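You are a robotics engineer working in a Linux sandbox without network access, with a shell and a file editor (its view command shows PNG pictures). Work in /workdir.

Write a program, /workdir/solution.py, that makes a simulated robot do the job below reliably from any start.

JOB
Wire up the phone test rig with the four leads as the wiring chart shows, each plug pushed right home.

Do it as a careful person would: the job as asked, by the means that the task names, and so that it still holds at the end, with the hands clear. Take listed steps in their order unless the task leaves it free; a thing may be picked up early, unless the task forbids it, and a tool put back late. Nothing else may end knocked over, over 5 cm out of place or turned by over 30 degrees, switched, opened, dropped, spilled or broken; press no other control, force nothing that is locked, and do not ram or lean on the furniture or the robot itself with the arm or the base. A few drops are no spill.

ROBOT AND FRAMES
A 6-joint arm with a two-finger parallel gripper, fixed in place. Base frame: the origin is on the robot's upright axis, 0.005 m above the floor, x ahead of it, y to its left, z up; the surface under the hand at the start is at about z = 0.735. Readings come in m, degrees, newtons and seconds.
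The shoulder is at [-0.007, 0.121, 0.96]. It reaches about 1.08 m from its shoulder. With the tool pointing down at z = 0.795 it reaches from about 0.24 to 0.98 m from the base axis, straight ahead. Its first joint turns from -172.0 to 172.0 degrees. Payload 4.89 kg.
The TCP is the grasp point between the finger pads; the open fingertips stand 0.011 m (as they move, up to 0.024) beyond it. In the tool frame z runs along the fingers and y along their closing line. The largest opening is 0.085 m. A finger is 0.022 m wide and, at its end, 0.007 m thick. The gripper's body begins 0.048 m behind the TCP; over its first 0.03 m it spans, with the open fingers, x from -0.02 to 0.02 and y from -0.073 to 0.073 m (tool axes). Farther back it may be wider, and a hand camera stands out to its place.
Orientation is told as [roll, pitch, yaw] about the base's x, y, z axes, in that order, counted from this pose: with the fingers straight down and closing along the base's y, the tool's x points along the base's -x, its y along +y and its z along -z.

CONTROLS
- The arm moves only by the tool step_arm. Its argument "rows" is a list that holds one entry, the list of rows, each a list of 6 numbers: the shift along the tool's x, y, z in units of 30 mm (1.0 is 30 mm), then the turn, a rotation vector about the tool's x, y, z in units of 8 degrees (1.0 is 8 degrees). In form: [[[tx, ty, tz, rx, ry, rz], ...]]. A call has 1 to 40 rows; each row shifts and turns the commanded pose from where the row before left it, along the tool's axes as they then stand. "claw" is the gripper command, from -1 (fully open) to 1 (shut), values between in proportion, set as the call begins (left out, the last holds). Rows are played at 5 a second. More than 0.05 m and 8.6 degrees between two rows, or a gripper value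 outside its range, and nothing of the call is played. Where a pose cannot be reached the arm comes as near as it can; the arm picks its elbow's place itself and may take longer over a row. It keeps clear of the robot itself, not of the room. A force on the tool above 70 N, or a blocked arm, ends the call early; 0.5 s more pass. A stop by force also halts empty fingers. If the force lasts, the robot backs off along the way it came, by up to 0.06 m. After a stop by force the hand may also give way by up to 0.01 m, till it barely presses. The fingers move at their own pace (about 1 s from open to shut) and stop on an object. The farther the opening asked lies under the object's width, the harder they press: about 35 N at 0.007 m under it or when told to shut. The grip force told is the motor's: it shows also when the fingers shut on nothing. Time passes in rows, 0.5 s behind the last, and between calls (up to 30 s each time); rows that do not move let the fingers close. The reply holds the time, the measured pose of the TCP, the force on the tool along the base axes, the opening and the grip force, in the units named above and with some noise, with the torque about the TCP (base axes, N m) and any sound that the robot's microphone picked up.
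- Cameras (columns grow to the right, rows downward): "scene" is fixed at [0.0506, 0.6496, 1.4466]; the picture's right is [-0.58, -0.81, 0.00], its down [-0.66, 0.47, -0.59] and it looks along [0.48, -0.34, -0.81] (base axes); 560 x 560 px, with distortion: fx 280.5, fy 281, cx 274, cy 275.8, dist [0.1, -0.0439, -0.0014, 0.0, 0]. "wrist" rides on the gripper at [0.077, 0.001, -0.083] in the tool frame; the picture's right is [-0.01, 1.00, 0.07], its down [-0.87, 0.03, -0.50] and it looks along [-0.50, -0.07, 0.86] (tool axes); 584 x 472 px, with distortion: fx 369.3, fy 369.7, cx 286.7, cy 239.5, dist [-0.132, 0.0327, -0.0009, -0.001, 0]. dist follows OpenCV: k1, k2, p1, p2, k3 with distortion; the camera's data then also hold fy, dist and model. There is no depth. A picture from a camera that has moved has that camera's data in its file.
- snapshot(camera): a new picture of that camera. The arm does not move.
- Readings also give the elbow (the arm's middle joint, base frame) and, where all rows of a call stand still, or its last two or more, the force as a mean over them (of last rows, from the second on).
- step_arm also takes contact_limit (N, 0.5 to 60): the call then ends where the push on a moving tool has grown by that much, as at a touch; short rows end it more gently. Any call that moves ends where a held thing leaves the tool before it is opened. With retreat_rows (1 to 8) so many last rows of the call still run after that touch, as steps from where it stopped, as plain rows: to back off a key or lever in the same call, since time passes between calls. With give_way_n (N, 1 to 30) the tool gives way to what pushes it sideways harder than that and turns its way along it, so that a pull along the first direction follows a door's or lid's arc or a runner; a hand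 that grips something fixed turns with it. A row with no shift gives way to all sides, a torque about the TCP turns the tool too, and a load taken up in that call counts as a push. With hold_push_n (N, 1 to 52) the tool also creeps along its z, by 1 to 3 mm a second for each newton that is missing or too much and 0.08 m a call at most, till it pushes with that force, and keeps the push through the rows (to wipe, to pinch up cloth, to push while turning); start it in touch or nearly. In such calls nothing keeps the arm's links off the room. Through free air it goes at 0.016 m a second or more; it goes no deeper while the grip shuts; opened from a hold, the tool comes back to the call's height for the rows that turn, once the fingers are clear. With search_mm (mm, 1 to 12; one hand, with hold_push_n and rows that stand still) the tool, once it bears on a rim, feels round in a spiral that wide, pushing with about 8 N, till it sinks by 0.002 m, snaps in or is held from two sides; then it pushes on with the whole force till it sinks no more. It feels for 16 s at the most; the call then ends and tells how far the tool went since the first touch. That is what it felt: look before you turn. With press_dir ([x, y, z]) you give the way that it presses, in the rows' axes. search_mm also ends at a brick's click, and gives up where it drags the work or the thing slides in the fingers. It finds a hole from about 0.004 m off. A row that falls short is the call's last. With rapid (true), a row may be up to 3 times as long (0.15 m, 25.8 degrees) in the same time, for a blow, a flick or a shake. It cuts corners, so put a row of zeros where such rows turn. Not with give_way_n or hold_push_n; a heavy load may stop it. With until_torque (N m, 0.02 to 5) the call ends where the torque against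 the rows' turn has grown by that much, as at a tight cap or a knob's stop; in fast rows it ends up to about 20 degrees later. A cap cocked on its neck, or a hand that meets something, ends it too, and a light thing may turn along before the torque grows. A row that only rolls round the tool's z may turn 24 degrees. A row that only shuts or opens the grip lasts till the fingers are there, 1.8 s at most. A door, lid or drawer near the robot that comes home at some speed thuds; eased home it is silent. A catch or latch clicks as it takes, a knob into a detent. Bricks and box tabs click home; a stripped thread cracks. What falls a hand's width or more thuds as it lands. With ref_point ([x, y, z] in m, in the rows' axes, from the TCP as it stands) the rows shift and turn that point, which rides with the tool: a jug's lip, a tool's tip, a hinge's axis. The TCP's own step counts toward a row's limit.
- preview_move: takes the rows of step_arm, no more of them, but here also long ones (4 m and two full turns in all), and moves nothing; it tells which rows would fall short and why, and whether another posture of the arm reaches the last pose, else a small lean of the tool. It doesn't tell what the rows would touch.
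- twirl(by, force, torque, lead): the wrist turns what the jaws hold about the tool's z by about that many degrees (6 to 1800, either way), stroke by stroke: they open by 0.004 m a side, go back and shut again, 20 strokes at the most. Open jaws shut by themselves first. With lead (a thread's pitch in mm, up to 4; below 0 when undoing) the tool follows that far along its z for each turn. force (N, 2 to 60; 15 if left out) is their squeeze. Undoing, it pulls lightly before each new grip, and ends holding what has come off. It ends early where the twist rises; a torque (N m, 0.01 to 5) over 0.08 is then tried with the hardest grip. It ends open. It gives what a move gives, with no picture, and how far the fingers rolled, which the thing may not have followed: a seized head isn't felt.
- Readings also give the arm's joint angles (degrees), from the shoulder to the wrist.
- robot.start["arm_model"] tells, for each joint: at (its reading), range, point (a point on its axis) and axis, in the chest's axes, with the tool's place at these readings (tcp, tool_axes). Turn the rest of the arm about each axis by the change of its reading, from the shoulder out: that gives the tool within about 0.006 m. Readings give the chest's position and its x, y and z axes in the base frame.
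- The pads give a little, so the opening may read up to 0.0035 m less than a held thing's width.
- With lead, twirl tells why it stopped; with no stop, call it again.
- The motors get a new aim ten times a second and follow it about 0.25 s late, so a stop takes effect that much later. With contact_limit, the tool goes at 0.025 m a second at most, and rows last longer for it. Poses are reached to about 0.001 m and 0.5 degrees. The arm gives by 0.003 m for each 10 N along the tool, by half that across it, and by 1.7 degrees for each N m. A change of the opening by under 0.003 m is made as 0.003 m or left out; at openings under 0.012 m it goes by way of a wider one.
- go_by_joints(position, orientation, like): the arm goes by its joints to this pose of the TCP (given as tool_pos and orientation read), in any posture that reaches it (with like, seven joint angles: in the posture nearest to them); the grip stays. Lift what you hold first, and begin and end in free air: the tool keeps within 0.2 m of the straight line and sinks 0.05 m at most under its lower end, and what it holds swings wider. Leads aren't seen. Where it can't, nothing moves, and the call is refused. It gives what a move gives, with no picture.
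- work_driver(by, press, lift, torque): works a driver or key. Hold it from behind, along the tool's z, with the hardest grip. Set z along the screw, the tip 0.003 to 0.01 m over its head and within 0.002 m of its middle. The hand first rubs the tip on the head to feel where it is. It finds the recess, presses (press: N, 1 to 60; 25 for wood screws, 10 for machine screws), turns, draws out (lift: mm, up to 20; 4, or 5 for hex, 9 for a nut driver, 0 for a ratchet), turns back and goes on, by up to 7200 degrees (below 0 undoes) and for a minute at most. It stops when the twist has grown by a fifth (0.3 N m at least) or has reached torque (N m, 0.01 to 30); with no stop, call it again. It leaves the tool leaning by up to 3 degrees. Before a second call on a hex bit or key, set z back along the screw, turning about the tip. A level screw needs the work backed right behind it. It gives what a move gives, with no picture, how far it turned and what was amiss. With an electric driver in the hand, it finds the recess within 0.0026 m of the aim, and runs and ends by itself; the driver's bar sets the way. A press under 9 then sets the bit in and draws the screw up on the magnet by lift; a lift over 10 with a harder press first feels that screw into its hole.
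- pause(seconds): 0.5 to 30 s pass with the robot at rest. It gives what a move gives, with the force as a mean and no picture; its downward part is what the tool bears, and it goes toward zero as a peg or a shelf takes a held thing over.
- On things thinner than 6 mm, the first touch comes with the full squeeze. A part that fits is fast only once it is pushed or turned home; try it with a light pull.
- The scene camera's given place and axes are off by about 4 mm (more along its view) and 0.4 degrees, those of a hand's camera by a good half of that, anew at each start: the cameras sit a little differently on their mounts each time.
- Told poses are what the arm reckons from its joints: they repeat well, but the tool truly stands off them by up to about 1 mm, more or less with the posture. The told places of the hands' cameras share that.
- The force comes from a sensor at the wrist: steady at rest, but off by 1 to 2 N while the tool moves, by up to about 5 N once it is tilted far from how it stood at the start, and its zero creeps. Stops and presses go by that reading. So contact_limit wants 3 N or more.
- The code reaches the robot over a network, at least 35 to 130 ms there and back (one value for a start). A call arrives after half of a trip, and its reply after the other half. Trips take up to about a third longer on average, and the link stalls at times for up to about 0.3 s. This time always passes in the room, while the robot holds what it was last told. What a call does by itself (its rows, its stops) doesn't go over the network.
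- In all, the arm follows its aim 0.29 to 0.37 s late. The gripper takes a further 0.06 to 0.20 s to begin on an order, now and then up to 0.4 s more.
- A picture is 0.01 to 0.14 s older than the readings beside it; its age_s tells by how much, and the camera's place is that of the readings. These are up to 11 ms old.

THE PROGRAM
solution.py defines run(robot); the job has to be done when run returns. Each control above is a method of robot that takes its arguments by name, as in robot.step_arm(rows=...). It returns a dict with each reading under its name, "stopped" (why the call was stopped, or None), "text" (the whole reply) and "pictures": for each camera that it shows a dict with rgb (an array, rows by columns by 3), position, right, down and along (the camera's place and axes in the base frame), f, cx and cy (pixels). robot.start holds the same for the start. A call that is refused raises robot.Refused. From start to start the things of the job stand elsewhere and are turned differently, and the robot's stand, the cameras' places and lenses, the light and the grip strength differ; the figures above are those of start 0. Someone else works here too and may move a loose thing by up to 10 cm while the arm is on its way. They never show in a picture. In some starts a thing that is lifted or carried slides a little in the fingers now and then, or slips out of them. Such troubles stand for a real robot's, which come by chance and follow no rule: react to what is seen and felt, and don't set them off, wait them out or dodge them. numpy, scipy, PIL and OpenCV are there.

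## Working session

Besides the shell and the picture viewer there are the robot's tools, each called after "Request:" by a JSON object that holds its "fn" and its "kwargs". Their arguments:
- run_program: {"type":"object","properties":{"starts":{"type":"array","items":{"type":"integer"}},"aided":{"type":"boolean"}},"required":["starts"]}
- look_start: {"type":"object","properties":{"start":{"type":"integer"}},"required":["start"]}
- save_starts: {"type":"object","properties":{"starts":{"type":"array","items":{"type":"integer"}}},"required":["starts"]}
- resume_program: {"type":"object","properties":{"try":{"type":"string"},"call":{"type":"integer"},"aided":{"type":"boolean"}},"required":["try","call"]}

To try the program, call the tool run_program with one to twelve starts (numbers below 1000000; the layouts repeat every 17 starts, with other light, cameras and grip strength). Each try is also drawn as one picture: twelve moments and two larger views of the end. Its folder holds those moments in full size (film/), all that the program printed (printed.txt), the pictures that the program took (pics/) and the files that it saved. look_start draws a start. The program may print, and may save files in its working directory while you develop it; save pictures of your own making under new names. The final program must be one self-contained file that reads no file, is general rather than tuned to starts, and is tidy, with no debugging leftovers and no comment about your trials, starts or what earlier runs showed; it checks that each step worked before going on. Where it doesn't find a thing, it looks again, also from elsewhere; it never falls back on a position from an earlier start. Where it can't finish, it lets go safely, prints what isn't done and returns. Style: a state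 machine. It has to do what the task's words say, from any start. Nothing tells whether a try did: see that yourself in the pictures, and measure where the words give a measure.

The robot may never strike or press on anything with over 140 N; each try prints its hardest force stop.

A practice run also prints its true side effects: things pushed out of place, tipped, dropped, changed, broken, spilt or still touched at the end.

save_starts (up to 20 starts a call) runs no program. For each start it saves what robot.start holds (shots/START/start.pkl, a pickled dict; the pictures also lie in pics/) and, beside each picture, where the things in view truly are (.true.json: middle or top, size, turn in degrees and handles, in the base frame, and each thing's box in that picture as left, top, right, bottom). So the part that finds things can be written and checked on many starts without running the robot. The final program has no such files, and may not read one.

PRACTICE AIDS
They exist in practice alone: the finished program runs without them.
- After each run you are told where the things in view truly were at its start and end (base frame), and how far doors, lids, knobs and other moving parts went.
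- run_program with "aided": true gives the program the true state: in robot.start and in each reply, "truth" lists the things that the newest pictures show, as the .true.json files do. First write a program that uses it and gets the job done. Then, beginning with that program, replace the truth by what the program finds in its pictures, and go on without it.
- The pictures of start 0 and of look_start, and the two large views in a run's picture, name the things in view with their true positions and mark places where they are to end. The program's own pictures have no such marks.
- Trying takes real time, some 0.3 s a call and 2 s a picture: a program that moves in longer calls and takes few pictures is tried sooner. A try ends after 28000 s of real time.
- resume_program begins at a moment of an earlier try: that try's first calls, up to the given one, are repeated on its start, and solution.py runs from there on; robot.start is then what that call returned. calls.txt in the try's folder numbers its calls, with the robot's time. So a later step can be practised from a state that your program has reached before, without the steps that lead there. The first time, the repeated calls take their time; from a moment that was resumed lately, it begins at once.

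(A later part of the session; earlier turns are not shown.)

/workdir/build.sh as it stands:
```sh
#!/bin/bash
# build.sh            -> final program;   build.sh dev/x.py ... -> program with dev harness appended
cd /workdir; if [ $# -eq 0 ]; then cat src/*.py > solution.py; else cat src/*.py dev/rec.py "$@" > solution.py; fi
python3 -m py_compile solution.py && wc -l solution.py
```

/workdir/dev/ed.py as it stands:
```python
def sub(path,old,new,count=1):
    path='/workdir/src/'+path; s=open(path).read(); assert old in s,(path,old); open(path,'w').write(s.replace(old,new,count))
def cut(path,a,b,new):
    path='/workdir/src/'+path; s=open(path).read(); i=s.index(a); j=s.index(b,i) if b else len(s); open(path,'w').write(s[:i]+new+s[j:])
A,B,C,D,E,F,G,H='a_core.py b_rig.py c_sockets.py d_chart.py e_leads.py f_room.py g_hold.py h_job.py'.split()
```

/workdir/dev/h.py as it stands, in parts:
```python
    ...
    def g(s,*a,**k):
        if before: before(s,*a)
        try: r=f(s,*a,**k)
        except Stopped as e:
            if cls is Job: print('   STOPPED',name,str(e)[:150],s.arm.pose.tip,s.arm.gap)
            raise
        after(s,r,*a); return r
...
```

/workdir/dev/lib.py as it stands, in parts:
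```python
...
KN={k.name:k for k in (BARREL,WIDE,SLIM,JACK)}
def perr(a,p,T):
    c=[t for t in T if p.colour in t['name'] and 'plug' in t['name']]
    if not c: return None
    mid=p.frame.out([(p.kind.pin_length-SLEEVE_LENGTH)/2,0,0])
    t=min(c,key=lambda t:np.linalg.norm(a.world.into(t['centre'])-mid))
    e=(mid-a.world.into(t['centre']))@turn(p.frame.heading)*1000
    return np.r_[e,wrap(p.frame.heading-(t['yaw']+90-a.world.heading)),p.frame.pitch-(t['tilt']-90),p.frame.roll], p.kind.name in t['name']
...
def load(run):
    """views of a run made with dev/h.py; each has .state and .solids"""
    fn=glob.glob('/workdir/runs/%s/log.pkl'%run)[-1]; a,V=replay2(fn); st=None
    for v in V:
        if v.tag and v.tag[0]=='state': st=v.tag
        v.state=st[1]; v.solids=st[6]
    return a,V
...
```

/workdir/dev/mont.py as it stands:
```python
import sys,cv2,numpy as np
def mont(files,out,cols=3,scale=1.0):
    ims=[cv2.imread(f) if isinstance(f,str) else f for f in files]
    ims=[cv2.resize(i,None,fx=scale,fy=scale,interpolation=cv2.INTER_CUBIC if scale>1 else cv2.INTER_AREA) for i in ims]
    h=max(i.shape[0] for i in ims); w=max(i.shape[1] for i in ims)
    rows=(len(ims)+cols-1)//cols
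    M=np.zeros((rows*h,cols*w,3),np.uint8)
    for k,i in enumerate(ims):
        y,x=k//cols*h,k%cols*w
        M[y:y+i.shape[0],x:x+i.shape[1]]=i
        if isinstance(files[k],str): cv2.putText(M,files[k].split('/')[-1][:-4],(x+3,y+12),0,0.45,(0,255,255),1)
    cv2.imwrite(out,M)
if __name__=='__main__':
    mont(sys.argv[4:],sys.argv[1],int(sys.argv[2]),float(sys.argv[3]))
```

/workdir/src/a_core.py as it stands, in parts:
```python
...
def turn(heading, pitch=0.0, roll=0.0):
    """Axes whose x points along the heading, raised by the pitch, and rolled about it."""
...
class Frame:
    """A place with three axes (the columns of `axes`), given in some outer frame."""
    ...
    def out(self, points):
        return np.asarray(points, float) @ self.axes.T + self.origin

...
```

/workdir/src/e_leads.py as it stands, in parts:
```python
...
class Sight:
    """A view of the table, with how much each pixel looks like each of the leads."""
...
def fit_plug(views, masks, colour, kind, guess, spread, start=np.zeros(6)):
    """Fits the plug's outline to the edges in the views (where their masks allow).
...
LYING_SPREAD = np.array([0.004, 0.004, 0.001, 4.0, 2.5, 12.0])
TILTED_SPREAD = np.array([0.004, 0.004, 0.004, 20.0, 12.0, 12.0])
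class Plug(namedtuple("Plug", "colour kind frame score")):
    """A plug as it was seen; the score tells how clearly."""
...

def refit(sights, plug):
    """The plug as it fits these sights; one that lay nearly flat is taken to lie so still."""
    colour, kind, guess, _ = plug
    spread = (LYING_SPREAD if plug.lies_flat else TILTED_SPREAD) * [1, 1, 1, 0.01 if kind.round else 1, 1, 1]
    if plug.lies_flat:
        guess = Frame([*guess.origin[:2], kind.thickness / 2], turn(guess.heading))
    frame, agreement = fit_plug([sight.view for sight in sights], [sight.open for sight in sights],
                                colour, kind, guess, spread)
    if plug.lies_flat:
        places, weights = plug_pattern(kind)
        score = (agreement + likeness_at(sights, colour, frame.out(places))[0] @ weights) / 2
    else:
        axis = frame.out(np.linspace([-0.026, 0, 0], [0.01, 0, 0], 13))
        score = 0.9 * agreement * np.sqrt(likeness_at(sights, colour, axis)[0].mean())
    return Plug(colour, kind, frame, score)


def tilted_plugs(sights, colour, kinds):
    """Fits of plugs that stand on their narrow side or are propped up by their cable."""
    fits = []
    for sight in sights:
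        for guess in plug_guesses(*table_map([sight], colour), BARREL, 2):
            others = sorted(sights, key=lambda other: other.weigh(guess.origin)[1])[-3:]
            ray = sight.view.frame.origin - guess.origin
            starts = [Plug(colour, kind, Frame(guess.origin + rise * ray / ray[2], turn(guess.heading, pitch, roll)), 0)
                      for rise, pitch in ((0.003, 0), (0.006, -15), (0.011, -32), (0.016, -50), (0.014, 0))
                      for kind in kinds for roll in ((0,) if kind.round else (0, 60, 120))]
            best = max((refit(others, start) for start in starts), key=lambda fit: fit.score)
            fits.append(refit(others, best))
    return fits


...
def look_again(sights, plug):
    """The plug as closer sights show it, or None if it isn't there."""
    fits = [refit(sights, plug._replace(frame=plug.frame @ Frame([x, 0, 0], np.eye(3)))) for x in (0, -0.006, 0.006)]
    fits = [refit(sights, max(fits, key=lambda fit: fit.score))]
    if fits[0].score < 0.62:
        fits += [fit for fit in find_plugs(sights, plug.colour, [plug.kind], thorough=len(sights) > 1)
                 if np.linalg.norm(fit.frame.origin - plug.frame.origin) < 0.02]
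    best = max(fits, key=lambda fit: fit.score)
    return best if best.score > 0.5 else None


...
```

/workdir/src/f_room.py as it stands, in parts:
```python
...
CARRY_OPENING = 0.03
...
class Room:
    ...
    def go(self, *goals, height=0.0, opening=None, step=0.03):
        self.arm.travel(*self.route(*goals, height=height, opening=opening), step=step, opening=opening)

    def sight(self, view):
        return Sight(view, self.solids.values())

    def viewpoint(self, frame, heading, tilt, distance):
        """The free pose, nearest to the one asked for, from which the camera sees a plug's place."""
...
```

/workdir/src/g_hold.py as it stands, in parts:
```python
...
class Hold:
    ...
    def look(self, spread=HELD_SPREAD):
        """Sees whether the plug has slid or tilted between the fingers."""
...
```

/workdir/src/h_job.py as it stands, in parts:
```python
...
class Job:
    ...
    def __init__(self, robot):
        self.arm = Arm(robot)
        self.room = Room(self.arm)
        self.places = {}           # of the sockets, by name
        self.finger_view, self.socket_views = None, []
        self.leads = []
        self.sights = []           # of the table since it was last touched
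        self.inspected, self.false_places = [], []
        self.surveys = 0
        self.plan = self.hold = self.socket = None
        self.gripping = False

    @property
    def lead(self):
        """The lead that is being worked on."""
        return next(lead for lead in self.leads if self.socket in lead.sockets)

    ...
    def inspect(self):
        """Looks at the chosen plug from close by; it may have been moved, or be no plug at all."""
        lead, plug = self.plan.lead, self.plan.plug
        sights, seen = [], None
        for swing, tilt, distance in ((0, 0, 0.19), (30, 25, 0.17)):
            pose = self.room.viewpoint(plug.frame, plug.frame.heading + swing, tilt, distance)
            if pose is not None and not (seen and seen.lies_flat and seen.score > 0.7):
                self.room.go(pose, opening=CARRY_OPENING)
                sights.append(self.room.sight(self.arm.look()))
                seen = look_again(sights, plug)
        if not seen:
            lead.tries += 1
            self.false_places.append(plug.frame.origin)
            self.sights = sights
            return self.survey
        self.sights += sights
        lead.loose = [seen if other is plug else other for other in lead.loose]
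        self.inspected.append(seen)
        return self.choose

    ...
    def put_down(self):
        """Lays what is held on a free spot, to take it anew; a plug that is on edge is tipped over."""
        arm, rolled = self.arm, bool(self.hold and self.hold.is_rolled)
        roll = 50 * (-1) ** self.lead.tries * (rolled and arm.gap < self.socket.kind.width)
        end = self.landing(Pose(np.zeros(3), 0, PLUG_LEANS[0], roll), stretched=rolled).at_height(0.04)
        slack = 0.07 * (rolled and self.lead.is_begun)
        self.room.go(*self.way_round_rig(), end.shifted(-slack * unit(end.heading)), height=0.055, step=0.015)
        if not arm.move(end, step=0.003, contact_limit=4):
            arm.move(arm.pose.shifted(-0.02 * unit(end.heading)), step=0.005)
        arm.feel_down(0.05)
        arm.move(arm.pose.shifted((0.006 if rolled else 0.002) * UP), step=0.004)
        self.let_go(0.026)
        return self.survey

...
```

View /workdir/v/a.png

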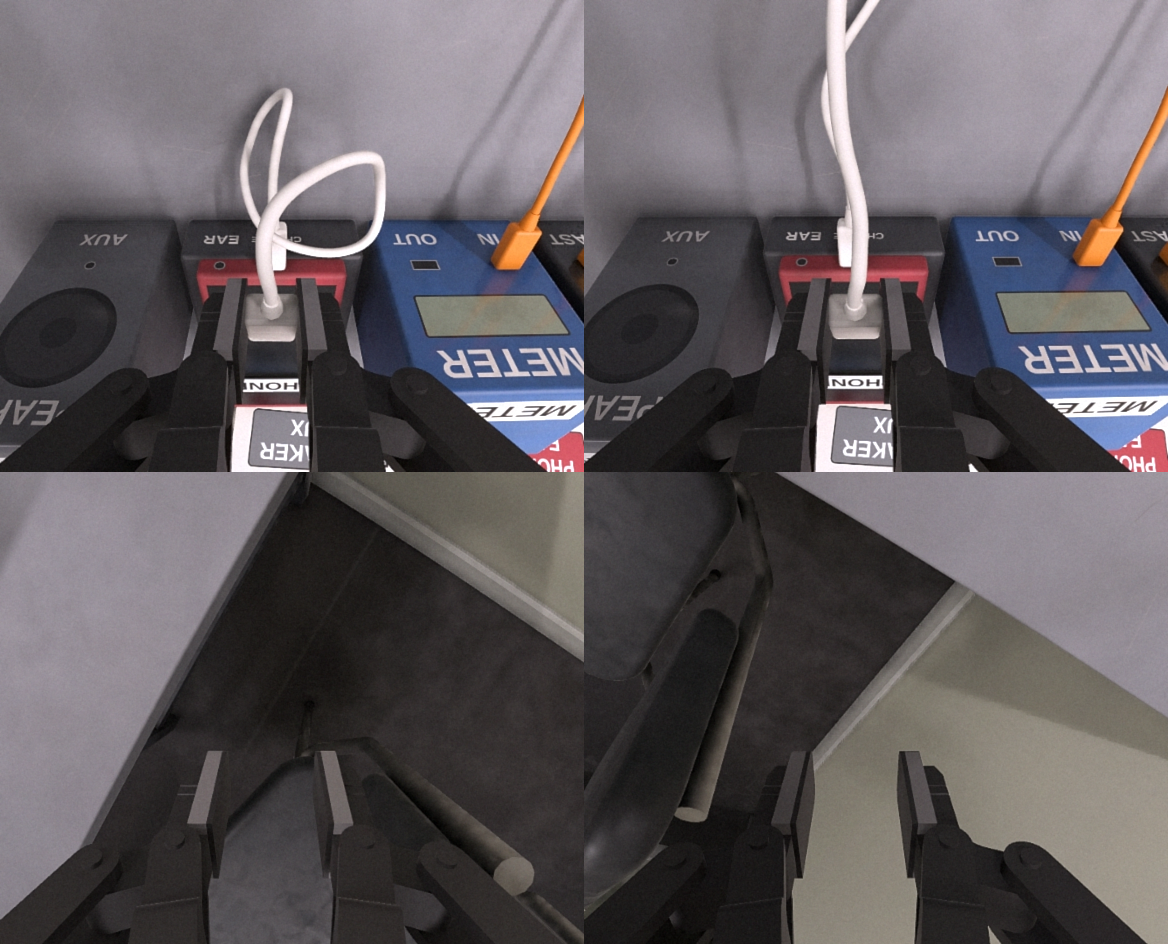

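```bash
cd /workdir && grep -E "plan.*err" runs/021_start13/out.txt runs/022_start13/out.txt | cut -c25-230; cat > dev/t_take.py <<'E'
import sys,re
exec(open('/workdir/dev/lib.py').read())
np.set_printoptions(precision=1)
for run in sys.argv[1:]:
    a,V=load(run); L=open('/workdir/runs/%s/out.txt'%run).read().split('\n')
    for i,l in enumerate(L):
        if 'TAKE_PLUG' not in l: continue
        c=int(l.split()[0]); g=re.match(r'\s+plan \S+ (\w+) (\w+) \((\S+) (\S+) (\S+)\) h(\S+) p(\S+) r(\S+) s(\S+)',L[i-1]).groups()
        p=Plug(g[0],KN[g[1]],Frame(list(map(float,g[2:5])),turn(*map(float,g[5:8]))),float(g[8]))
        vs=[[v for v in V if v.call<=c][-1],[v for v in V if v.call>c][0]]
        S=[Sight(v,v.solids.values()) for v in vs]; M=[s.open for s in S]; k=[1,1,1,.01 if p.kind.round else 1,1,1]
        f0,a0=fit_plug(vs,M,p.colour,p.kind,p.frame,LYING_SPREAD*k)
        fits=[fit_plug(vs,M,p.colour,p.kind,p.frame,TILTED_SPREAD*k,np.array(s)) for s in ([0,0,0,0,0,0],[0,0,1,0,1.5,0],[0,0,1,0,-1.5,0],[0,0,1,2,0,0],[0,0,1,-2,0,0])]
        f1,a1=max(fits,key=lambda f:f[1]); T=vs[0].truth+vs[1].truth
        e0,e1=perr(a,p._replace(frame=f0),T)[0],perr(a,p._replace(frame=f1),T)[0]
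        if a1-a0>.03 or abs(e0[4])>5 or abs(e1[4])>5: print(run,c,g[0],g[1],'%.2f %.2f'%(a0,a1),e0[[0,1,2,4,5]],e1[[0,1,2,4,5]])
E
python3 dev/t_take.py 021_start13 022_start13 016_start0 016_start2 016_start3 016_start4 016_start5 016_start6 016_start13
```

```text
:   plan 15.6 white wide (0.441 -0.102 0.008) h12 p-1 r91 s0.81 lean 13 open 30 gcost 0.0   err[ -0.2   0.4  -0.3 143.7  -1.2]
:   plan 11.8 white wide (0.503 -0.140 0.006) h-39 p-1 r-1 s0.84 lean 14 open 30 gcost 0.0   err[-1.   0.1 -3.7 -0.4 20.4]
:   plan 15.5 white wide (0.261 -0.144 0.009) h-164 p-1 r91 s0.76 lean 13 open 30 gcost 0.0   err[ -0.3  -1.   -0.2 -21.7  -0.7]
:   plan 11.9 white wide (0.112 -0.116 0.006) h-161 p-0 r0 s0.82 lean 14 open 30 gcost 0.0   err[   0.8   -0.6   -4.  -180.    23.6]
021_start13 33 white wide 0.60 0.82 [-1.3  0.2 -3.1 19.1 -0.8] [-0.7  0.2 -0.2 -0.6 -0.5]
022_start13 48 white wide 0.55 0.79 [ 0.6 -0.7 -3.9 22.4 -1. ] [ 0.3 -0.7  0.4 -0.4  0.7]
016_start0 95 white wide 0.67 0.85 [ 0.6  0.5 -2.8 16.1 -0.3] [ 0.2  0.6  0.4  0.  -1.4]
016_start0 180 green jack 0.86 0.91 [ 0.8 -1.2  0.1  1.2  0. ] [ 2.  -1.3 -1.6  3.7  0. ]
016_start2 43 black barrel 0.61 0.72 [ 0.2 -0.7 -0.1  1.2  0. ] [ 2.8 -0.5 -3.2  7.   0. ]
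016_start5 230 black barrel 0.62 0.67 [-0.4  1.3 -0.7  0.3  0. ] [ 0.4  1.3 -2.3  4.5  0. ]
016_start6 318 green jack 0.84 0.90 [ 0.5  1.8 -0.1  1.3 -0. ] [ 1.7  1.9 -2.   4.5 -0. ]
016_start13 257 white wide 0.31 0.86 [-0.3 -0.5 -5.9 -0.9  3.8] [ -0.3  -0.    0.3   1.  -65.9]
016_start13 303 white wide 0.65 0.83 [ 0.3  0.2 -2.3 -0.9  0.3] [  0.2   0.5   0.4   2.2 -55.1]
016_start13 466 white wide 0.59 0.80 [  0.8  -0.   -2.4   2.2 -11.3] [  0.8   0.2  -0.6   1.8 -43.8]
016_start13 581 white wide 0.56 0.82 [ 1.4  0.8 -1.6  1.5 12.4] [  0.6   0.7  -0.4   1.5 -42.1]
016_start13 612 white wide 0.56 0.79 [ 0.2  0.4 -1.  -1.5 -4.8] [  0.5   0.7  -0.5   0.6 -46.6]
016_start13 628 white wide 0.57 0.79 [ 0.1  0.2 -1.  -1.6 -5. ] [  0.4   0.4  -0.4   0.6 -47. ]
016_start13 659 white wide 0.67 0.74 [  0.   -0.1  -0.6  -1.6 -12.9] [  0.3   0.1  -0.8   2.3 -36.7]
```

```bash
cd /workdir && python3 - <<'E'
exec(open('dev/ed.py').read())
sub(E,'''def refit(sights, plug):
    """The plug as it fits these sights; one that lay nearly flat is taken to lie so still."""
    colour, kind, guess, _ = plug
    spread = (LYING_SPREAD if plug.lies_flat else TILTED_SPREAD) * [1, 1, 1, 0.01 if kind.round else 1, 1, 1]
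    if plug.lies_flat:
        guess = Frame([*guess.origin[:2], kind.thickness / 2], turn(guess.heading))
    frame, agreement = fit_plug([sight.view for sight in sights], [sight.open for sight in sights],
                                colour, kind, guess, spread)
''','''def fit_in_sights(sights, plug, spread, start=np.zeros(6)):
    return fit_plug([sight.view for sight in sights], [sight.open for sight in sights], plug.colour, plug.kind,
                    plug.frame, spread * [1, 1, 1, 0.01 if plug.kind.round else 1, 1, 1], start)


def refit(sights, plug):
    """The plug as it fits these sights; one that lay nearly flat is taken to lie so still."""
    colour, kind, guess, _ = plug
    if plug.lies_flat:
        plug = plug._replace(frame=Frame([*guess.origin[:2], kind.thickness / 2], turn(guess.heading)))
    frame, agreement = fit_in_sights(sights, plug, LYING_SPREAD if plug.lies_flat else TILTED_SPREAD)
''')
sub(E,'''def tilted_plugs(sights''','''def with_tilt(sights, plug):
    """The plug with a pitch or roll, where sights from several sides fit that clearly better than lying flat."""
    if len(sights) < 2 or not plug.lies_flat:
        return plug
    frame, agreement = max((fit_in_sights(sights, plug, TILTED_SPREAD, np.array([0, 0, 1, roll, pitch, 0]))
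                            for roll, pitch in ((0, 0), (0, 1.5), (0, -1.5), (2, 0), (-2, 0))), key=lambda fit: fit[1])
    tilted = plug._replace(frame=frame, score=max(plug.score, 0.9 * agreement))
    return plug if tilted.lies_flat or agreement < fit_in_sights(sights, plug, LYING_SPREAD)[1] + 0.06 else tilted


def tilted_plugs(sights''')
sub(E,"    fits = [refit(sights, max(fits, key=lambda fit: fit.score))]\n","    fits = [with_tilt(sights, refit(sights, max(fits, key=lambda fit: fit.score)))]\n")
cut(H,"        sights, seen = [], None\n","        if not seen:",'''        sights = []
        for swing, tilt, distance in ((35, 25, 0.18), (0, 0, 0.19)):
            pose = self.room.viewpoint(plug.frame, plug.frame.heading + swing, tilt, distance)
            if pose is not None:
                self.room.go(pose, opening=CARRY_OPENING)
                sights.append(self.room.sight(self.arm.look()))
        seen = sights and look_again(sights, plug)
''')
sub(H,'''        """Lays what is held on a free spot, to take it anew; a plug that is on edge is tipped over."""
        arm, rolled = self.arm, bool(self.hold and self.hold.is_rolled)
        roll = 50 * (-1) ** self.lead.tries * (rolled and arm.gap < self.socket.kind.width)
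''','''        """Lays what is held on a free spot, to take it anew; a plug that is on edge is tipped the way it leant."""
        arm, rolled, roll = self.arm, bool(self.plan and self.hold and self.hold.is_rolled), 0
        if rolled:
            leant = np.sin(np.radians(2 * self.plan.plug.frame.roll))
            roll = -50 * (np.sign(leant) if abs(leant) > 0.3 else (-1) ** self.lead.tries)
''')
E
./build.sh dev/h.py
```

```text
1939 solution.py
```

Request:
{"fn": "run_program", "kwargs": {"starts": [25,26,27,28,29,30,31,32,33,18,24,22], "aided": true}}

```text
start 25: the program ran to its end; ended at 1007 s after 591 calls; force stops 0; side effects: none; picture: runs/023_start25/film.png
truly, at the start (base frame, m): black lead middle [0.219, 0.618, 0.745]; black barrel plug middle [0.304, 0.681, 0.748], turned -50.0 degrees; black barrel plug middle [0.283, 0.692, 0.747], turned -34.0 degrees; orange lead middle [0.183, 0.506, 0.744]; orange wide plug middle [0.247, 0.589, 0.747], turned -49.0 degrees; orange slim plug middle [0.259, 0.57, 0.746], turned -34.0 degrees; white lead middle [0.751, 0.128, 0.744]; white wide plug middle [0.777, 0.23, 0.747], turned -26.0 degrees; green lead middle [0.64, 0.074, 0.744]
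truly, at the end (base frame, m): black lead middle [0.284, 0.396, 0.766]; black barrel plug middle [0.372, 0.443, 0.782], turned -43.0 degrees; black barrel plug middle [0.321, 0.49, 0.782], turned -44.0 degrees; orange lead middle [0.386, 0.294, 0.763]; orange wide plug middle [0.428, 0.392, 0.781], turned -43.0 degrees; orange slim plug middle [0.465, 0.355, 0.781], turned -43.0 degrees; white lead middle [0.435, 0.282, 0.772]; white wide plug middle [0.498, 0.326, 0.781], turned -43.0 degrees; white slim plug middle [0.554, 0.272, 0.781], turned -52.0 degrees; green lead middle [0.538, 0.153, 0.763]; green jack plug middle [0.579, 0.255, 0.781], turned -43.0 degrees; green jack plug middle [0.63, 0.208, 0.781], turned -43.0 degrees
left [] tries [4, 4, 3, 2] cpu 75

start 26: the program ran to its end; ended at 813 s after 441 calls; force stops 0; side effects: none; picture: runs/023_start26/film.png
truly, at the start (base frame, m): black lead middle [0.437, 0.599, 0.752]; black barrel plug middle [0.457, 0.69, 0.755], turned -25.0 degrees; black barrel plug middle [0.524, 0.681, 0.755], turned -43.0 degrees; orange lead middle [0.436, 0.477, 0.751]; orange wide plug middle [0.467, 0.571, 0.754], turned -39.0 degrees; orange slim plug middle [0.52, 0.552, 0.753], turned -37.0 degrees; white lead middle [0.823, -0.137, 0.75]; white wide plug middle [0.801, -0.04, 0.754], turned -12.0 degrees; white slim plug middle [0.874, -0.034, 0.753], turned -19.0 degrees; green lead middle [0.608, 0.08, 0.751]; green jack plug middle [0.673, 0.162, 0.754], turned -55.0 degrees; green jack plug middle [0.71, 0.129, 0.754], turned -55.0 degrees
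truly, at the end (base frame, m): black lead middle [0.422, 0.347, 0.77]; black barrel plug middle [0.479, 0.433, 0.789], turned -49.0 degrees; black barrel plug middle [0.525, 0.381, 0.789], turned -49.0 degrees; orange lead middle [0.515, 0.239, 0.769]; orange wide plug middle [0.574, 0.324, 0.789], turned -49.0 degrees; orange slim plug middle [0.607, 0.283, 0.789], turned -49.0 degrees; white lead middle [0.588, 0.154, 0.771]; white wide plug middle [0.637, 0.251, 0.788], turned -49.0 degrees; white slim plug middle [0.689, 0.189, 0.789], turned -50.0 degrees; green lead middle [0.656, 0.076, 0.769]; green jack plug middle [0.71, 0.171, 0.789], turned -49.0 degrees; green jack plug middle [0.755, 0.119, 0.789], turned -49.0 degrees
left [] tries [2, 4, 2, 2] cpu 50

start 27: the program ran to its end; ended at 785 s after 457 calls; force stops 0; side effects: none; picture: runs/023_start27/film.png
truly, at the start (base frame, m): black lead middle [0.33, 0.645, 0.746]; black barrel plug middle [0.321, 0.755, 0.748], turned -14.0 degrees; black barrel plug middle [0.391, 0.733, 0.748], turned 1.0 degrees; orange lead middle [0.257, 0.591, 0.744]; orange wide plug middle [0.359, 0.664, 0.747], turned -52.0 degrees; orange slim plug middle [0.345, 0.549, 0.746], turned -88.0 degrees; white lead middle [0.813, 0.084, 0.744]; white wide plug middle [0.842, 0.204, 0.747], turned -39.0 degrees; white slim plug middle [0.892, 0.125, 0.746], turned -8.0 degrees; green lead middle [0.552, 0.091, 0.744]; green jack plug middle [0.558, 0.214, 0.747], turned -18.0 degrees; green jack plug middle [0.668, 0.129, 0.747], turned -56.0 degrees
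truly, at the end (base frame, m): black lead middle [0.291, 0.346, 0.764]; black barrel plug middle [0.336, 0.441, 0.782], turned -41.0 degrees; black barrel plug middle [0.388, 0.396, 0.782], turned -40.0 degrees; orange lead middle [0.4, 0.253, 0.762]; orange wide plug middle [0.445, 0.346, 0.782], turned -41.0 degrees; orange slim plug middle [0.484, 0.311, 0.782], turned -41.0 degrees; white lead middle [0.484, 0.18, 0.764]; white wide plug middle [0.518, 0.283, 0.782], turned -41.0 degrees; white slim plug middle [0.578, 0.228, 0.783], turned -41.0 degrees; green lead middle [0.559, 0.114, 0.764]; green jack plug middle [0.601, 0.214, 0.782], turned -41.0 degrees; green jack plug middle [0.653, 0.169, 0.782], turned -41.0 degrees
left [] tries [3, 2, 2, 2] cpu 44

start 28: the program ran to its end; ended at 922 s after 494 calls; force stops 0; side effects: none; picture: runs/023_start28/film.png
truly, at the start (base frame, m): black lead middle [0.482, 0.525, 0.743]; orange lead middle [0.415, 0.248, 0.742]; orange slim plug middle [0.525, 0.273, 0.744], turned -70.0 degrees; white lead middle [0.864, -0.012, 0.745]; white wide plug middle [0.927, 0.023, 0.747], turned -53.0 degrees; white slim plug middle [0.969, -0.012, 0.744], turned -134.0 degrees; green lead middle [0.802, -0.081, 0.743]; green jack plug middle [0.822, 0.026, 0.745], turned -26.0 degrees; green jack plug middle [0.884, -0.004, 0.745], turned -36.0 degrees
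truly, at the end (base frame, m): black lead middle [0.462, 0.291, 0.763]; black barrel plug middle [0.518, 0.383, 0.78], turned -51.0 degrees; black barrel plug middle [0.561, 0.328, 0.78], turned -52.0 degrees; orange lead middle [0.546, 0.186, 0.762]; orange wide plug middle [0.609, 0.269, 0.78], turned -51.0 degrees; orange slim plug middle [0.64, 0.227, 0.779], turned -52.0 degrees; white lead middle [0.618, 0.109, 0.761]; white wide plug middle [0.668, 0.193, 0.78], turned -51.0 degrees; white slim plug middle [0.718, 0.13, 0.78], turned -52.0 degrees; green lead middle [0.677, 0.02, 0.765]; green jack plug middle [0.779, 0.056, 0.78], turned 129.0 degrees; green jack plug middle [0.737, 0.111, 0.78], turned 128.0 degrees
left [] tries [2, 2, 3, 3] cpu 76

start 29: the program ran to its end; ended at 1253 s after 708 calls; force stops 0; side effects: none; picture: runs/023_start29/film.png
truly, at the start (base frame, m): black lead middle [0.267, 0.626, 0.75]; black barrel plug middle [0.292, 0.735, 0.753], turned -52.0 degrees; black barrel plug middle [0.394, 0.637, 0.753], turned -75.0 degrees; orange lead middle [0.157, 0.535, 0.749]; orange wide plug middle [0.216, 0.56, 0.752], turned -105.0 degrees; orange slim plug middle [0.276, 0.565, 0.751], turned -66.0 degrees; white lead middle [0.795, 0.086, 0.749]; white wide plug middle [0.829, 0.177, 0.752], turned -40.0 degrees; white slim plug middle [0.861, 0.172, 0.751], turned -32.0 degrees; green lead middle [0.74, 0.204, 0.749]; green jack plug middle [0.812, 0.295, 0.752], turned -48.0 degrees; green jack plug middle [0.854, 0.205, 0.752], turned -76.0 degrees
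truly, at the end (base frame, m): black lead middle [0.275, 0.379, 0.769]; black barrel plug middle [0.311, 0.481, 0.787], turned -42.0 degrees; black barrel plug middle [0.362, 0.434, 0.788], turned -42.0 degrees; orange lead middle [0.373, 0.295, 0.769]; orange wide plug middle [0.421, 0.386, 0.787], turned -41.0 degrees; orange slim plug middle [0.459, 0.351, 0.786], turned -41.0 degrees; white lead middle [0.46, 0.22, 0.77]; white wide plug middle [0.493, 0.322, 0.787], turned -41.0 degrees; white slim plug middle [0.552, 0.268, 0.787], turned -44.0 degrees; green lead middle [0.535, 0.152, 0.768]; green jack plug middle [0.576, 0.253, 0.787], turned -41.0 degrees; green jack plug middle [0.627, 0.207, 0.787], turned -41.0 degrees
left [] tries [6, 2, 2, 7] cpu 47

start 30: the program ran to its end; ended at 827 s after 442 calls; force stops 0; side effects: none; picture: runs/023_start30/film.png
truly, at the start (base frame, m): black lead middle [0.409, 0.64, 0.736]; black barrel plug middle [0.457, 0.719, 0.739], turned -21.0 degrees; black barrel plug middle [0.496, 0.704, 0.739], turned -21.0 degrees; orange lead middle [0.269, 0.498, 0.735]; orange wide plug middle [0.291, 0.611, 0.738], turned -20.0 degrees; orange slim plug middle [0.359, 0.552, 0.737], turned -35.0 degrees; white lead middle [0.867, 0.133, 0.735]; white wide plug middle [0.842, 0.23, 0.738], turned -37.0 degrees; white slim plug middle [0.96, 0.218, 0.737], turned -38.0 degrees; green lead middle [0.853, 0.324, 0.736]; green jack plug middle [0.88, 0.423, 0.738], turned 6.0 degrees; green jack plug middle [0.85, 0.428, 0.738], turned -1.0 degrees
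truly, at the end (base frame, m): black lead middle [0.338, 0.473, 0.756]; black barrel plug middle [0.401, 0.543, 0.773], turned -46.0 degrees; black barrel plug middle [0.449, 0.493, 0.773], turned -46.0 degrees; orange lead middle [0.447, 0.351, 0.755]; orange wide plug middle [0.502, 0.439, 0.773], turned -46.0 degrees; orange slim plug middle [0.537, 0.401, 0.772], turned -46.0 degrees; white lead middle [0.528, 0.268, 0.755]; white wide plug middle [0.569, 0.37, 0.773], turned -46.0 degrees; white slim plug middle [0.624, 0.311, 0.772], turned -46.0 degrees; green lead middle [0.595, 0.211, 0.754]; green jack plug middle [0.694, 0.245, 0.773], turned -46.0 degrees; green jack plug middle [0.645, 0.294, 0.773], turned -46.0 degrees
left [] tries [3, 2, 2, 2] cpu 60

start 31: the program ran to its end; ended at 1979 s after 985 calls; force stops 0; side effects: none; picture: runs/023_start31/film.png
truly, at the start (base frame, m): black lead middle [0.308, 0.625, 0.734]; black barrel plug middle [0.385, 0.641, 0.737], turned -89.0 degrees; black barrel plug middle [0.408, 0.685, 0.737], turned -58.0 degrees; orange lead middle [0.287, 0.383, 0.734]; orange wide plug middle [0.275, 0.487, 0.737], turned 1.0 degrees; orange slim plug middle [0.329, 0.48, 0.736], turned -17.0 degrees; white lead middle [0.863, 0.016, 0.733]; white wide plug middle [0.864, 0.129, 0.737], turned -10.0 degrees; white slim plug middle [0.885, 0.102, 0.736], turned 18.0 degrees; green lead middle [0.747, 0.121, 0.734]; green jack plug middle [0.824, 0.19, 0.736], turned -82.0 degrees; green jack plug middle [0.851, 0.156, 0.736], turned -58.0 degrees
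truly, at the end (base frame, m): black lead middle [0.335, 0.343, 0.753]; black barrel plug middle [0.411, 0.388, 0.771], turned -50.0 degrees; black barrel plug middle [0.366, 0.441, 0.771], turned -49.0 degrees; orange lead middle [0.424, 0.235, 0.759]; orange wide plug middle [0.46, 0.33, 0.771], turned -49.0 degrees; orange slim plug middle [0.493, 0.29, 0.771], turned 131.0 degrees; white lead middle [0.509, -0.045, 0.674]; white wide plug middle [0.492, -0.056, 0.512], turned 33.0 degrees; white slim plug middle [0.621, 0.024, 0.738], turned 20.0 degrees; green lead middle [0.524, 0.112, 0.788]; green jack plug middle [0.595, 0.177, 0.771], turned -50.0 degrees; green jack plug middle [0.64, 0.125, 0.771], turned -50.0 degrees
left ['METER OUT', 'PHONE CHARGE'] tries [2, 11, 16, 3] cpu 133

start 32: the program ran to its end; ended at 1026 s after 546 calls; force stops 0; side effects: none; picture: runs/023_start32/film.png
truly, at the start (base frame, m): black lead middle [0.229, 0.629, 0.741]; black barrel plug middle [0.256, 0.733, 0.744], turned -11.0 degrees; black barrel plug middle [0.301, 0.705, 0.744], turned -33.0 degrees; orange lead middle [0.466, 0.607, 0.752]; orange wide plug middle [0.398, 0.686, 0.743], turned 2.0 degrees; orange slim plug middle [0.441, 0.683, 0.742], turned -2.0 degrees; white lead middle [0.873, 0.089, 0.737]; white wide plug middle [0.795, 0.162, 0.743], turned 28.0 degrees; white slim plug middle [0.887, 0.205, 0.742], turned 4.0 degrees; green lead middle [0.756, 0.244, 0.741]; green jack plug middle [0.835, 0.32, 0.743], turned -70.0 degrees; green jack plug middle [0.833, 0.302, 0.743], turned -59.0 degrees
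truly, at the end (base frame, m): black lead middle [0.366, 0.392, 0.76]; black barrel plug middle [0.35, 0.503, 0.778], turned -36.0 degrees; black barrel plug middle [0.402, 0.46, 0.778], turned -39.0 degrees; orange lead middle [0.42, 0.359, 0.76]; orange wide plug middle [0.461, 0.412, 0.778], turned -39.0 degrees; orange slim plug middle [0.501, 0.378, 0.778], turned -40.0 degrees; white lead middle [0.503, 0.249, 0.76]; white wide plug middle [0.536, 0.351, 0.778], turned -37.0 degrees; white slim plug middle [0.598, 0.3, 0.778], turned -40.0 degrees; green lead middle [0.57, 0.2, 0.764]; green jack plug middle [0.675, 0.242, 0.778], turned 141.0 degrees; green jack plug middle [0.622, 0.286, 0.778], turned 141.0 degrees
left [] tries [2, 3, 2, 6] cpu 91

start 33: the program ran to its end; ended at 1085 s after 557 calls; force stops 0; side effects: none; picture: runs/023_start33/film.png
truly, at the start (base frame, m): black lead middle [0.438, 0.568, 0.747]; black barrel plug middle [0.423, 0.676, 0.75], turned -1.0 degrees; black barrel plug middle [0.499, 0.661, 0.75], turned -19.0 degrees; orange lead middle [0.501, 0.518, 0.747]; orange wide plug middle [0.545, 0.58, 0.75], turned -45.0 degrees; orange slim plug middle [0.569, 0.613, 0.749], turned -6.0 degrees; white lead middle [0.802, -0.021, 0.748]; white wide plug middle [0.904, -0.025, 0.75], turned -93.0 degrees; white slim plug middle [0.899, 0.003, 0.749], turned -86.0 degrees; green lead middle [0.892, 0.128, 0.747]; green jack plug middle [0.969, 0.208, 0.749], turned -81.0 degrees
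truly, at the end (base frame, m): black lead middle [0.459, 0.351, 0.767]; black barrel plug middle [0.516, 0.441, 0.785], turned -50.0 degrees; black barrel plug middle [0.559, 0.387, 0.785], turned -51.0 degrees; orange lead middle [0.534, 0.268, 0.766]; orange wide plug middle [0.607, 0.328, 0.784], turned -51.0 degrees; orange slim plug middle [0.639, 0.287, 0.784], turned -50.0 degrees; white lead middle [0.616, 0.158, 0.767]; white wide plug middle [0.667, 0.253, 0.784], turned -49.0 degrees; white slim plug middle [0.717, 0.191, 0.785], turned -54.0 degrees; green lead middle [0.701, 0.064, 0.767]; green jack plug middle [0.738, 0.172, 0.784], turned -51.0 degrees; green jack plug middle [0.781, 0.118, 0.785], turned -51.0 degrees
left [] tries [2, 4, 2, 6] cpu 127

start 18: the program ran to its end; ended at 757 s after 438 calls; force stops 0; side effects: none; picture: runs/023_start18/film.png
truly, at the start (base frame, m): black lead middle [0.333, 0.702, 0.734]; orange lead middle [0.268, 0.465, 0.734]; orange wide plug middle [0.274, 0.589, 0.737], turned -13.0 degrees; orange slim plug middle [0.378, 0.496, 0.736], turned -55.0 degrees; white lead middle [0.883, 0.148, 0.734]; white wide plug middle [0.868, 0.253, 0.737], turned -3.0 degrees; white slim plug middle [0.91, 0.249, 0.736], turned -3.0 degrees; green lead middle [0.736, 0.135, 0.734]; green jack plug middle [0.821, 0.203, 0.736], turned -59.0 degrees; green jack plug middle [0.825, 0.186, 0.736], turned -47.0 degrees
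truly, at the end (base frame, m): black lead middle [0.361, 0.436, 0.754]; black barrel plug middle [0.403, 0.533, 0.772], turned -40.0 degrees; black barrel plug middle [0.455, 0.489, 0.771], turned -41.0 degrees; orange lead middle [0.465, 0.347, 0.753]; orange wide plug middle [0.513, 0.439, 0.771], turned -41.0 degrees; orange slim plug middle [0.551, 0.404, 0.771], turned -41.0 degrees; white lead middle [0.552, 0.273, 0.753]; white wide plug middle [0.585, 0.376, 0.772], turned -41.0 degrees; white slim plug middle [0.646, 0.323, 0.771], turned -41.0 degrees; green lead middle [0.627, 0.208, 0.753]; green jack plug middle [0.669, 0.308, 0.771], turned -41.0 degrees; green jack plug middle [0.722, 0.263, 0.771], turned -40.0 degrees
left [] tries [2, 2, 3, 3] cpu 46

start 24: the program ran to its end; ended at 967 s after 606 calls; force stops 0; side effects: none; picture: runs/023_start24/film.png
truly, at the start (base frame, m): black lead middle [0.457, 0.711, 0.752]; black barrel plug middle [0.519, 0.803, 0.755], turned -54.0 degrees; black barrel plug middle [0.572, 0.72, 0.755], turned -75.0 degrees; orange lead middle [0.319, 0.567, 0.751]; orange wide plug middle [0.377, 0.655, 0.754], turned -69.0 degrees; orange slim plug middle [0.438, 0.571, 0.753], turned -78.0 degrees; white lead middle [0.885, 0.111, 0.751]; white wide plug middle [0.957, 0.188, 0.754], turned -77.0 degrees; white slim plug middle [0.984, 0.14, 0.753], turned -48.0 degrees; green lead middle [0.89, 0.15, 0.755]; green jack plug middle [0.879, 0.259, 0.754], turned -2.0 degrees; green jack plug middle [0.948, 0.247, 0.754], turned -16.0 degrees
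truly, at the end (base frame, m): black lead middle [0.415, 0.395, 0.771]; black barrel plug middle [0.465, 0.488, 0.789], turned -48.0 degrees; black barrel plug middle [0.512, 0.438, 0.789], turned -48.0 degrees; orange lead middle [0.509, 0.291, 0.77]; orange wide plug middle [0.563, 0.381, 0.789], turned -48.0 degrees; orange slim plug middle [0.597, 0.342, 0.788], turned -48.0 degrees; white lead middle [0.583, 0.21, 0.772]; white wide plug middle [0.627, 0.31, 0.789], turned -48.0 degrees; white slim plug middle [0.681, 0.249, 0.79], turned -48.0 degrees; green lead middle [0.644, 0.143, 0.771]; green jack plug middle [0.702, 0.232, 0.789], turned -48.0 degrees; green jack plug middle [0.748, 0.181, 0.789], turned -48.0 degrees
left [] tries [2, 2, 6, 3] cpu 35

start 22: the program ran to its end; ended at 1285 s after 702 calls; force stops 0; side effects: none; picture: runs/023_start22/film.png
truly, at the start (base frame, m): black lead middle [0.417, 0.576, 0.737]; black barrel plug middle [0.446, 0.682, 0.74], turned -31.0 degrees; black barrel plug middle [0.5, 0.643, 0.74], turned -36.0 degrees; orange lead middle [0.554, 0.569, 0.738]; orange wide plug middle [0.599, 0.596, 0.739], turned -11.0 degrees; orange slim plug middle [0.64, 0.587, 0.738], turned -11.0 degrees; white lead middle [0.758, -0.082, 0.737]; white wide plug middle [0.786, 0.019, 0.739], turned -38.0 degrees; white slim plug middle [0.833, -0.005, 0.738], turned -31.0 degrees; green lead middle [0.851, 0.186, 0.787]; green jack plug middle [0.918, 0.197, 0.739], turned -115.0 degrees; green jack plug middle [0.92, 0.152, 0.739], turned -71.0 degrees
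truly, at the end (base frame, m): black lead middle [0.425, 0.356, 0.756]; black barrel plug middle [0.478, 0.448, 0.774], turned -49.0 degrees; black barrel plug middle [0.523, 0.396, 0.774], turned -49.0 degrees; orange lead middle [0.505, 0.312, 0.756]; orange wide plug middle [0.573, 0.339, 0.774], turned -49.0 degrees; orange slim plug middle [0.607, 0.298, 0.774], turned -48.0 degrees; white lead middle [0.589, 0.168, 0.757]; white wide plug middle [0.636, 0.266, 0.774], turned -49.0 degrees; white slim plug middle [0.689, 0.205, 0.774], turned -50.0 degrees; green lead middle [0.706, 0.077, 0.768]; green jack plug middle [0.755, 0.135, 0.774], turned 131.0 degrees; green jack plug middle [0.709, 0.186, 0.774], turned 131.0 degrees
left [] tries [2, 6, 2, 5] cpu 86
```

```bash
cd /workdir; python3 dev/s.py 023_start31 023_start25 023_start29 023_start22 023_start24 | cut -c1-220
```

```text
== 023_start31

48 or-s(-55,-15,4)h122 l26  held(-3,2,27) T6.6
85 or-w(12,-133,5)h171  held(-3,-2,14) T8.9
131 bl-b(-140,131,6)h50  held(-4,-2,13) T9.8
171 bl-b(-40,-134,6)h-171  held(-3,-2,12) T9.7
212 wh-s(594,160,4)h157 H held(-3,-1,15 a0.67) T6.3
255 wh-w(200,-91,5)h131  felt4.3 [263:TAKE_PLUG>SURVEY]
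269 wh-w(203,-85,5)h130 g6.0  felt3.8 held(-4,2,14 a0.35) F-1.1 cF held(-5,2,14 a0.32) F1.2 cT F1.5[-0.5  3.1] CHECK_SEAT F11.5[0.9 2.3] CHECK_SEAT UNPLUG held(-3,-4,14 a0.69) T5.5
415 wh-w(302,-23,5)h61 P0.038 0
434 gr-j(531,168,5)h82 H held(-3,-1,12) T14.1 UNPLUG held(-3,-4,16) T14.1
529 gr-j(374,-68,5)h71  held(-4,-1,12) T13.8
571 wh-w(250,-79,5)h120 P0.033 0 UNPLUG STOPPED carry_hanging out of reach, approached as far as the arm can [ 0.453 -0.118  0.49  RECOVER PUT_DOWN
618 wh-s(493,-91,8)h82 r92 l13 H PUT_DOWN
647 wh-s(458,-91,9)h91 r93 H PUT_DOWN
676 wh-s(526,-90,8)h65 r93 l12 H PUT_DOWN
705 wh-s(468,-90,9)h88 r93 P0.033 0
730 wh-s(535,-92,8)h63 r93 P0.033 0 [755:INSPECT>SURVEY] CHECK_SEAT [783:CHOOSE>SURVEY] UNPLUG held(-2,-4,17) T8.5
839 or-s(267,-185,5)h-77  PUT_DOWN felt23.5
861 or-s(305,-94,8)h-61 r-49 l-10 P0.000 0
878 or-s(205,-81,8)h5 r-47 l15  PUT_DOWN UNPLUG held(-4,-4,17) T8.8
941 or-s(6,-96,4)h129  held(-3,-1,14) T6.4 Not done: the white lead isn't home in METER OUT. Not done: the white lead isn't home in PHONE CHARGE.
seats 11.2 None 0.5 -0.3 0.5 -0.5 0.3 0.6 None None 0.6 0.4 -0.5 0.5 0.4 -0.3 0.2 -0.5
== 023_start25

41 gr-j(424,-50,5)h136  held(-5,-2,11) F1.4 cF held(-4,-4,9) F7.2 cT T14.3
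109 gr-j(445,-82,5)h15  held(-3,-1,12) F8.2 cT T14.7
168 wh-s(551,118,4)h107 H held(-3,-1,13) F1.9 cT T6.3
219 wh-w(215,-106,5)h138 P0.033 0
236 wh-w(156,-90,5)h144  held(-4,-2,15) F3.1 cT T9.2
292 bl-b(-165,109,6)h99 s0.69 H felt4.2 [300:TAKE_PLUG>SURVEY]
308 or-w(-121,9,5)h84 P0.033 0
337 or-w(-81,-88,14)h97 s0.64 P0.043 0
356 or-s(-36,-110,4)h134  held(-4,-0,14) F2.7 cT T6.8
405 or-w(281,-70,7)h24 p-13 l-2  held(-4,-7,10) F3.3 cT T9.4
457 bl-b(-165,110,6)h100 s0.69 g7.0 H felt4.6 [465:TAKE_PLUG>SURVEY]
477 bl-b(-142,116,6)h83 s0.70 g5.0  felt3.9 held(-4,2,13) F4.9 cT T10.5[-0.2  1.1]
528 bl-b(-51,-135,6)h-176  held(-3,-2,12) F3.9 cT T9.3
seats 0.1 0.2 0.1 0.4 0.7 1.0 -0.1 -0.3
== 023_start29

43 or-s(-81,27,4)h66 l22 g2.9  held(-4,-1,23) F3.3 cT T7.0
91 or-w(22,-129,5)h152  held(-3,-3,14) F4.8 cT T9.7
149 bl-b(-182,165,6)h79 H held(-3,-3,12) F4.5 cT F9.8 CHECK_SEAT
209 bl-b(100,-62,6)h72 s0.68  held(-3,-3,12) F4.9 cT F7.0 CHECK_SEAT F7.0 CHECK_SEAT F7.8 CHECK_SEAT F8.2 CHECK_SEAT F8.5 CHECK_SEAT
358 wh-s(616,118,3)h100 H felt1.9 held(-2,2,16) F2.9 cT T6.3
408 wh-w(222,-109,5)h133  held(-4,-3,15) F4.2 cT T9.9
457 gr-j(589,136,5)h55 H held(-2,-3,13) F8.8 cT T13.5
516 gr-j(331,-78,5)h121  held(-3,0,13 a0.43) F-0.6 cF held(-4,1,15 a0.59) F7.1 cT F7.7 CHECK_SEAT F11.7 CHECK_SEAT F11.5 CHECK_SEAT F11.8 CHECK_SEAT F12.3 CHECK_SEAT T14.2
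seats 0.2 3.1 2.6 2.3 2.1 1.6 5.7 2.8 2.5 2.1 1.8 0.4 1.6 0.4 0.1 0.3 0.8 -0.1 0.0
== 023_start22

41 wh-w(526,-64,5)h101  held(-3,-2,7) F-1.6 cF held(-4,-4,7 a0.66) F-0.0[1.2 0.8] cF held(-4,-2,9 a0.60) F-0.2[-0.1 -1.3] cF held(-4,-2,10 a0.66) F5.0[-0.2  1.5] cT T8.0
134 wh-s(430,-84,5)h33  held(-3,-2,13) T5.9
189 bl-b(-132,132,6)h103  held(-4,-3,12) T9.8
230 bl-b(-95,-124,6)h155  held(-4,-2,12) T10.5
277 or-s(2,202,4)h128 l11 H held(-2,-1,12) T5.8
327 or-w(132,-21,5)h124 l10 P0.033 0
352 or-w(115,-21,6)h127 P0.033 0 UNPLUG held(-2,-3,12) T5.2
421 or-w(94,-33,5)h146 s0.70 P0.038 0
438 or-w(85,-145,6)h-162  held(-3,-2,14) T9.6
479 gr-j(476,152,5)h24 P0.000 0
501 gr-j(488,-61,5)h39 g1.9 P0.043 0 felt3.2
518 gr-j(403,-90,5)h82  held(-3,-1,12) F11.2 cT T13.8
569 gr-j(481,-83,5)h-5  held(-3,-1,13 a0.63) F-0.0 cF held(-3,-1,13) F0.2 cF held(-3,-1,14) F0.2[ 0.1 -1.5] cF held(-3,-2,15 a0.69) F5.2[0.2 2.6] cT F5.7[-0.   1.9] CHECK_SEAT T14.8
seats 0.5 7.3 -0.8 0.8 0.5 0.2 1.1 0.6 0.5 -0.2
== 023_start24

41 or-s(-78,23,4)h60 l18  held(-4,0,18) F1.5 cT T7.5
87 or-w(17,-137,6)h147  held(-3,-2,15) F3.0 cT T8.7
139 bl-b(-196,240,5)h84 H held(-2,-2,12) F5.3 cT T10.5
194 bl-b(130,-112,6)h36  held(-2,-3,12) F3.9 cT T9.2
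242 gr-j(505,180,5)h122 H held(-4,-1,9) F9.2 cT F10.5 CHECK_SEAT T15.1
323 gr-j(286,-118,5)h151  held(-3,-1,13) F8.6 cT T13.7
377 wh-w(554,149,6)h65  held(-3,-3,15) F1.3 cF held(-2,-2,8 a0.65) F0.6[0. 2.] cT F3.3[-0.1  1.5] CHECK_SEAT F15.9 CHECK_SEAT
481 wh-w(253,-109,6)h101  held(-3,-2,12) F0.6 cT F5.7 CHECK_SEAT T8.9
552 wh-s(454,-149,5)h21  held(-2,-2,14 a0.63) F1.9[0.1 1.1] cT T5.3
seats 4.7 6.8 None 1.9 -0.6 -0.3 0.1 -0.2 0.1 0.6 -0.1 -0.5
```

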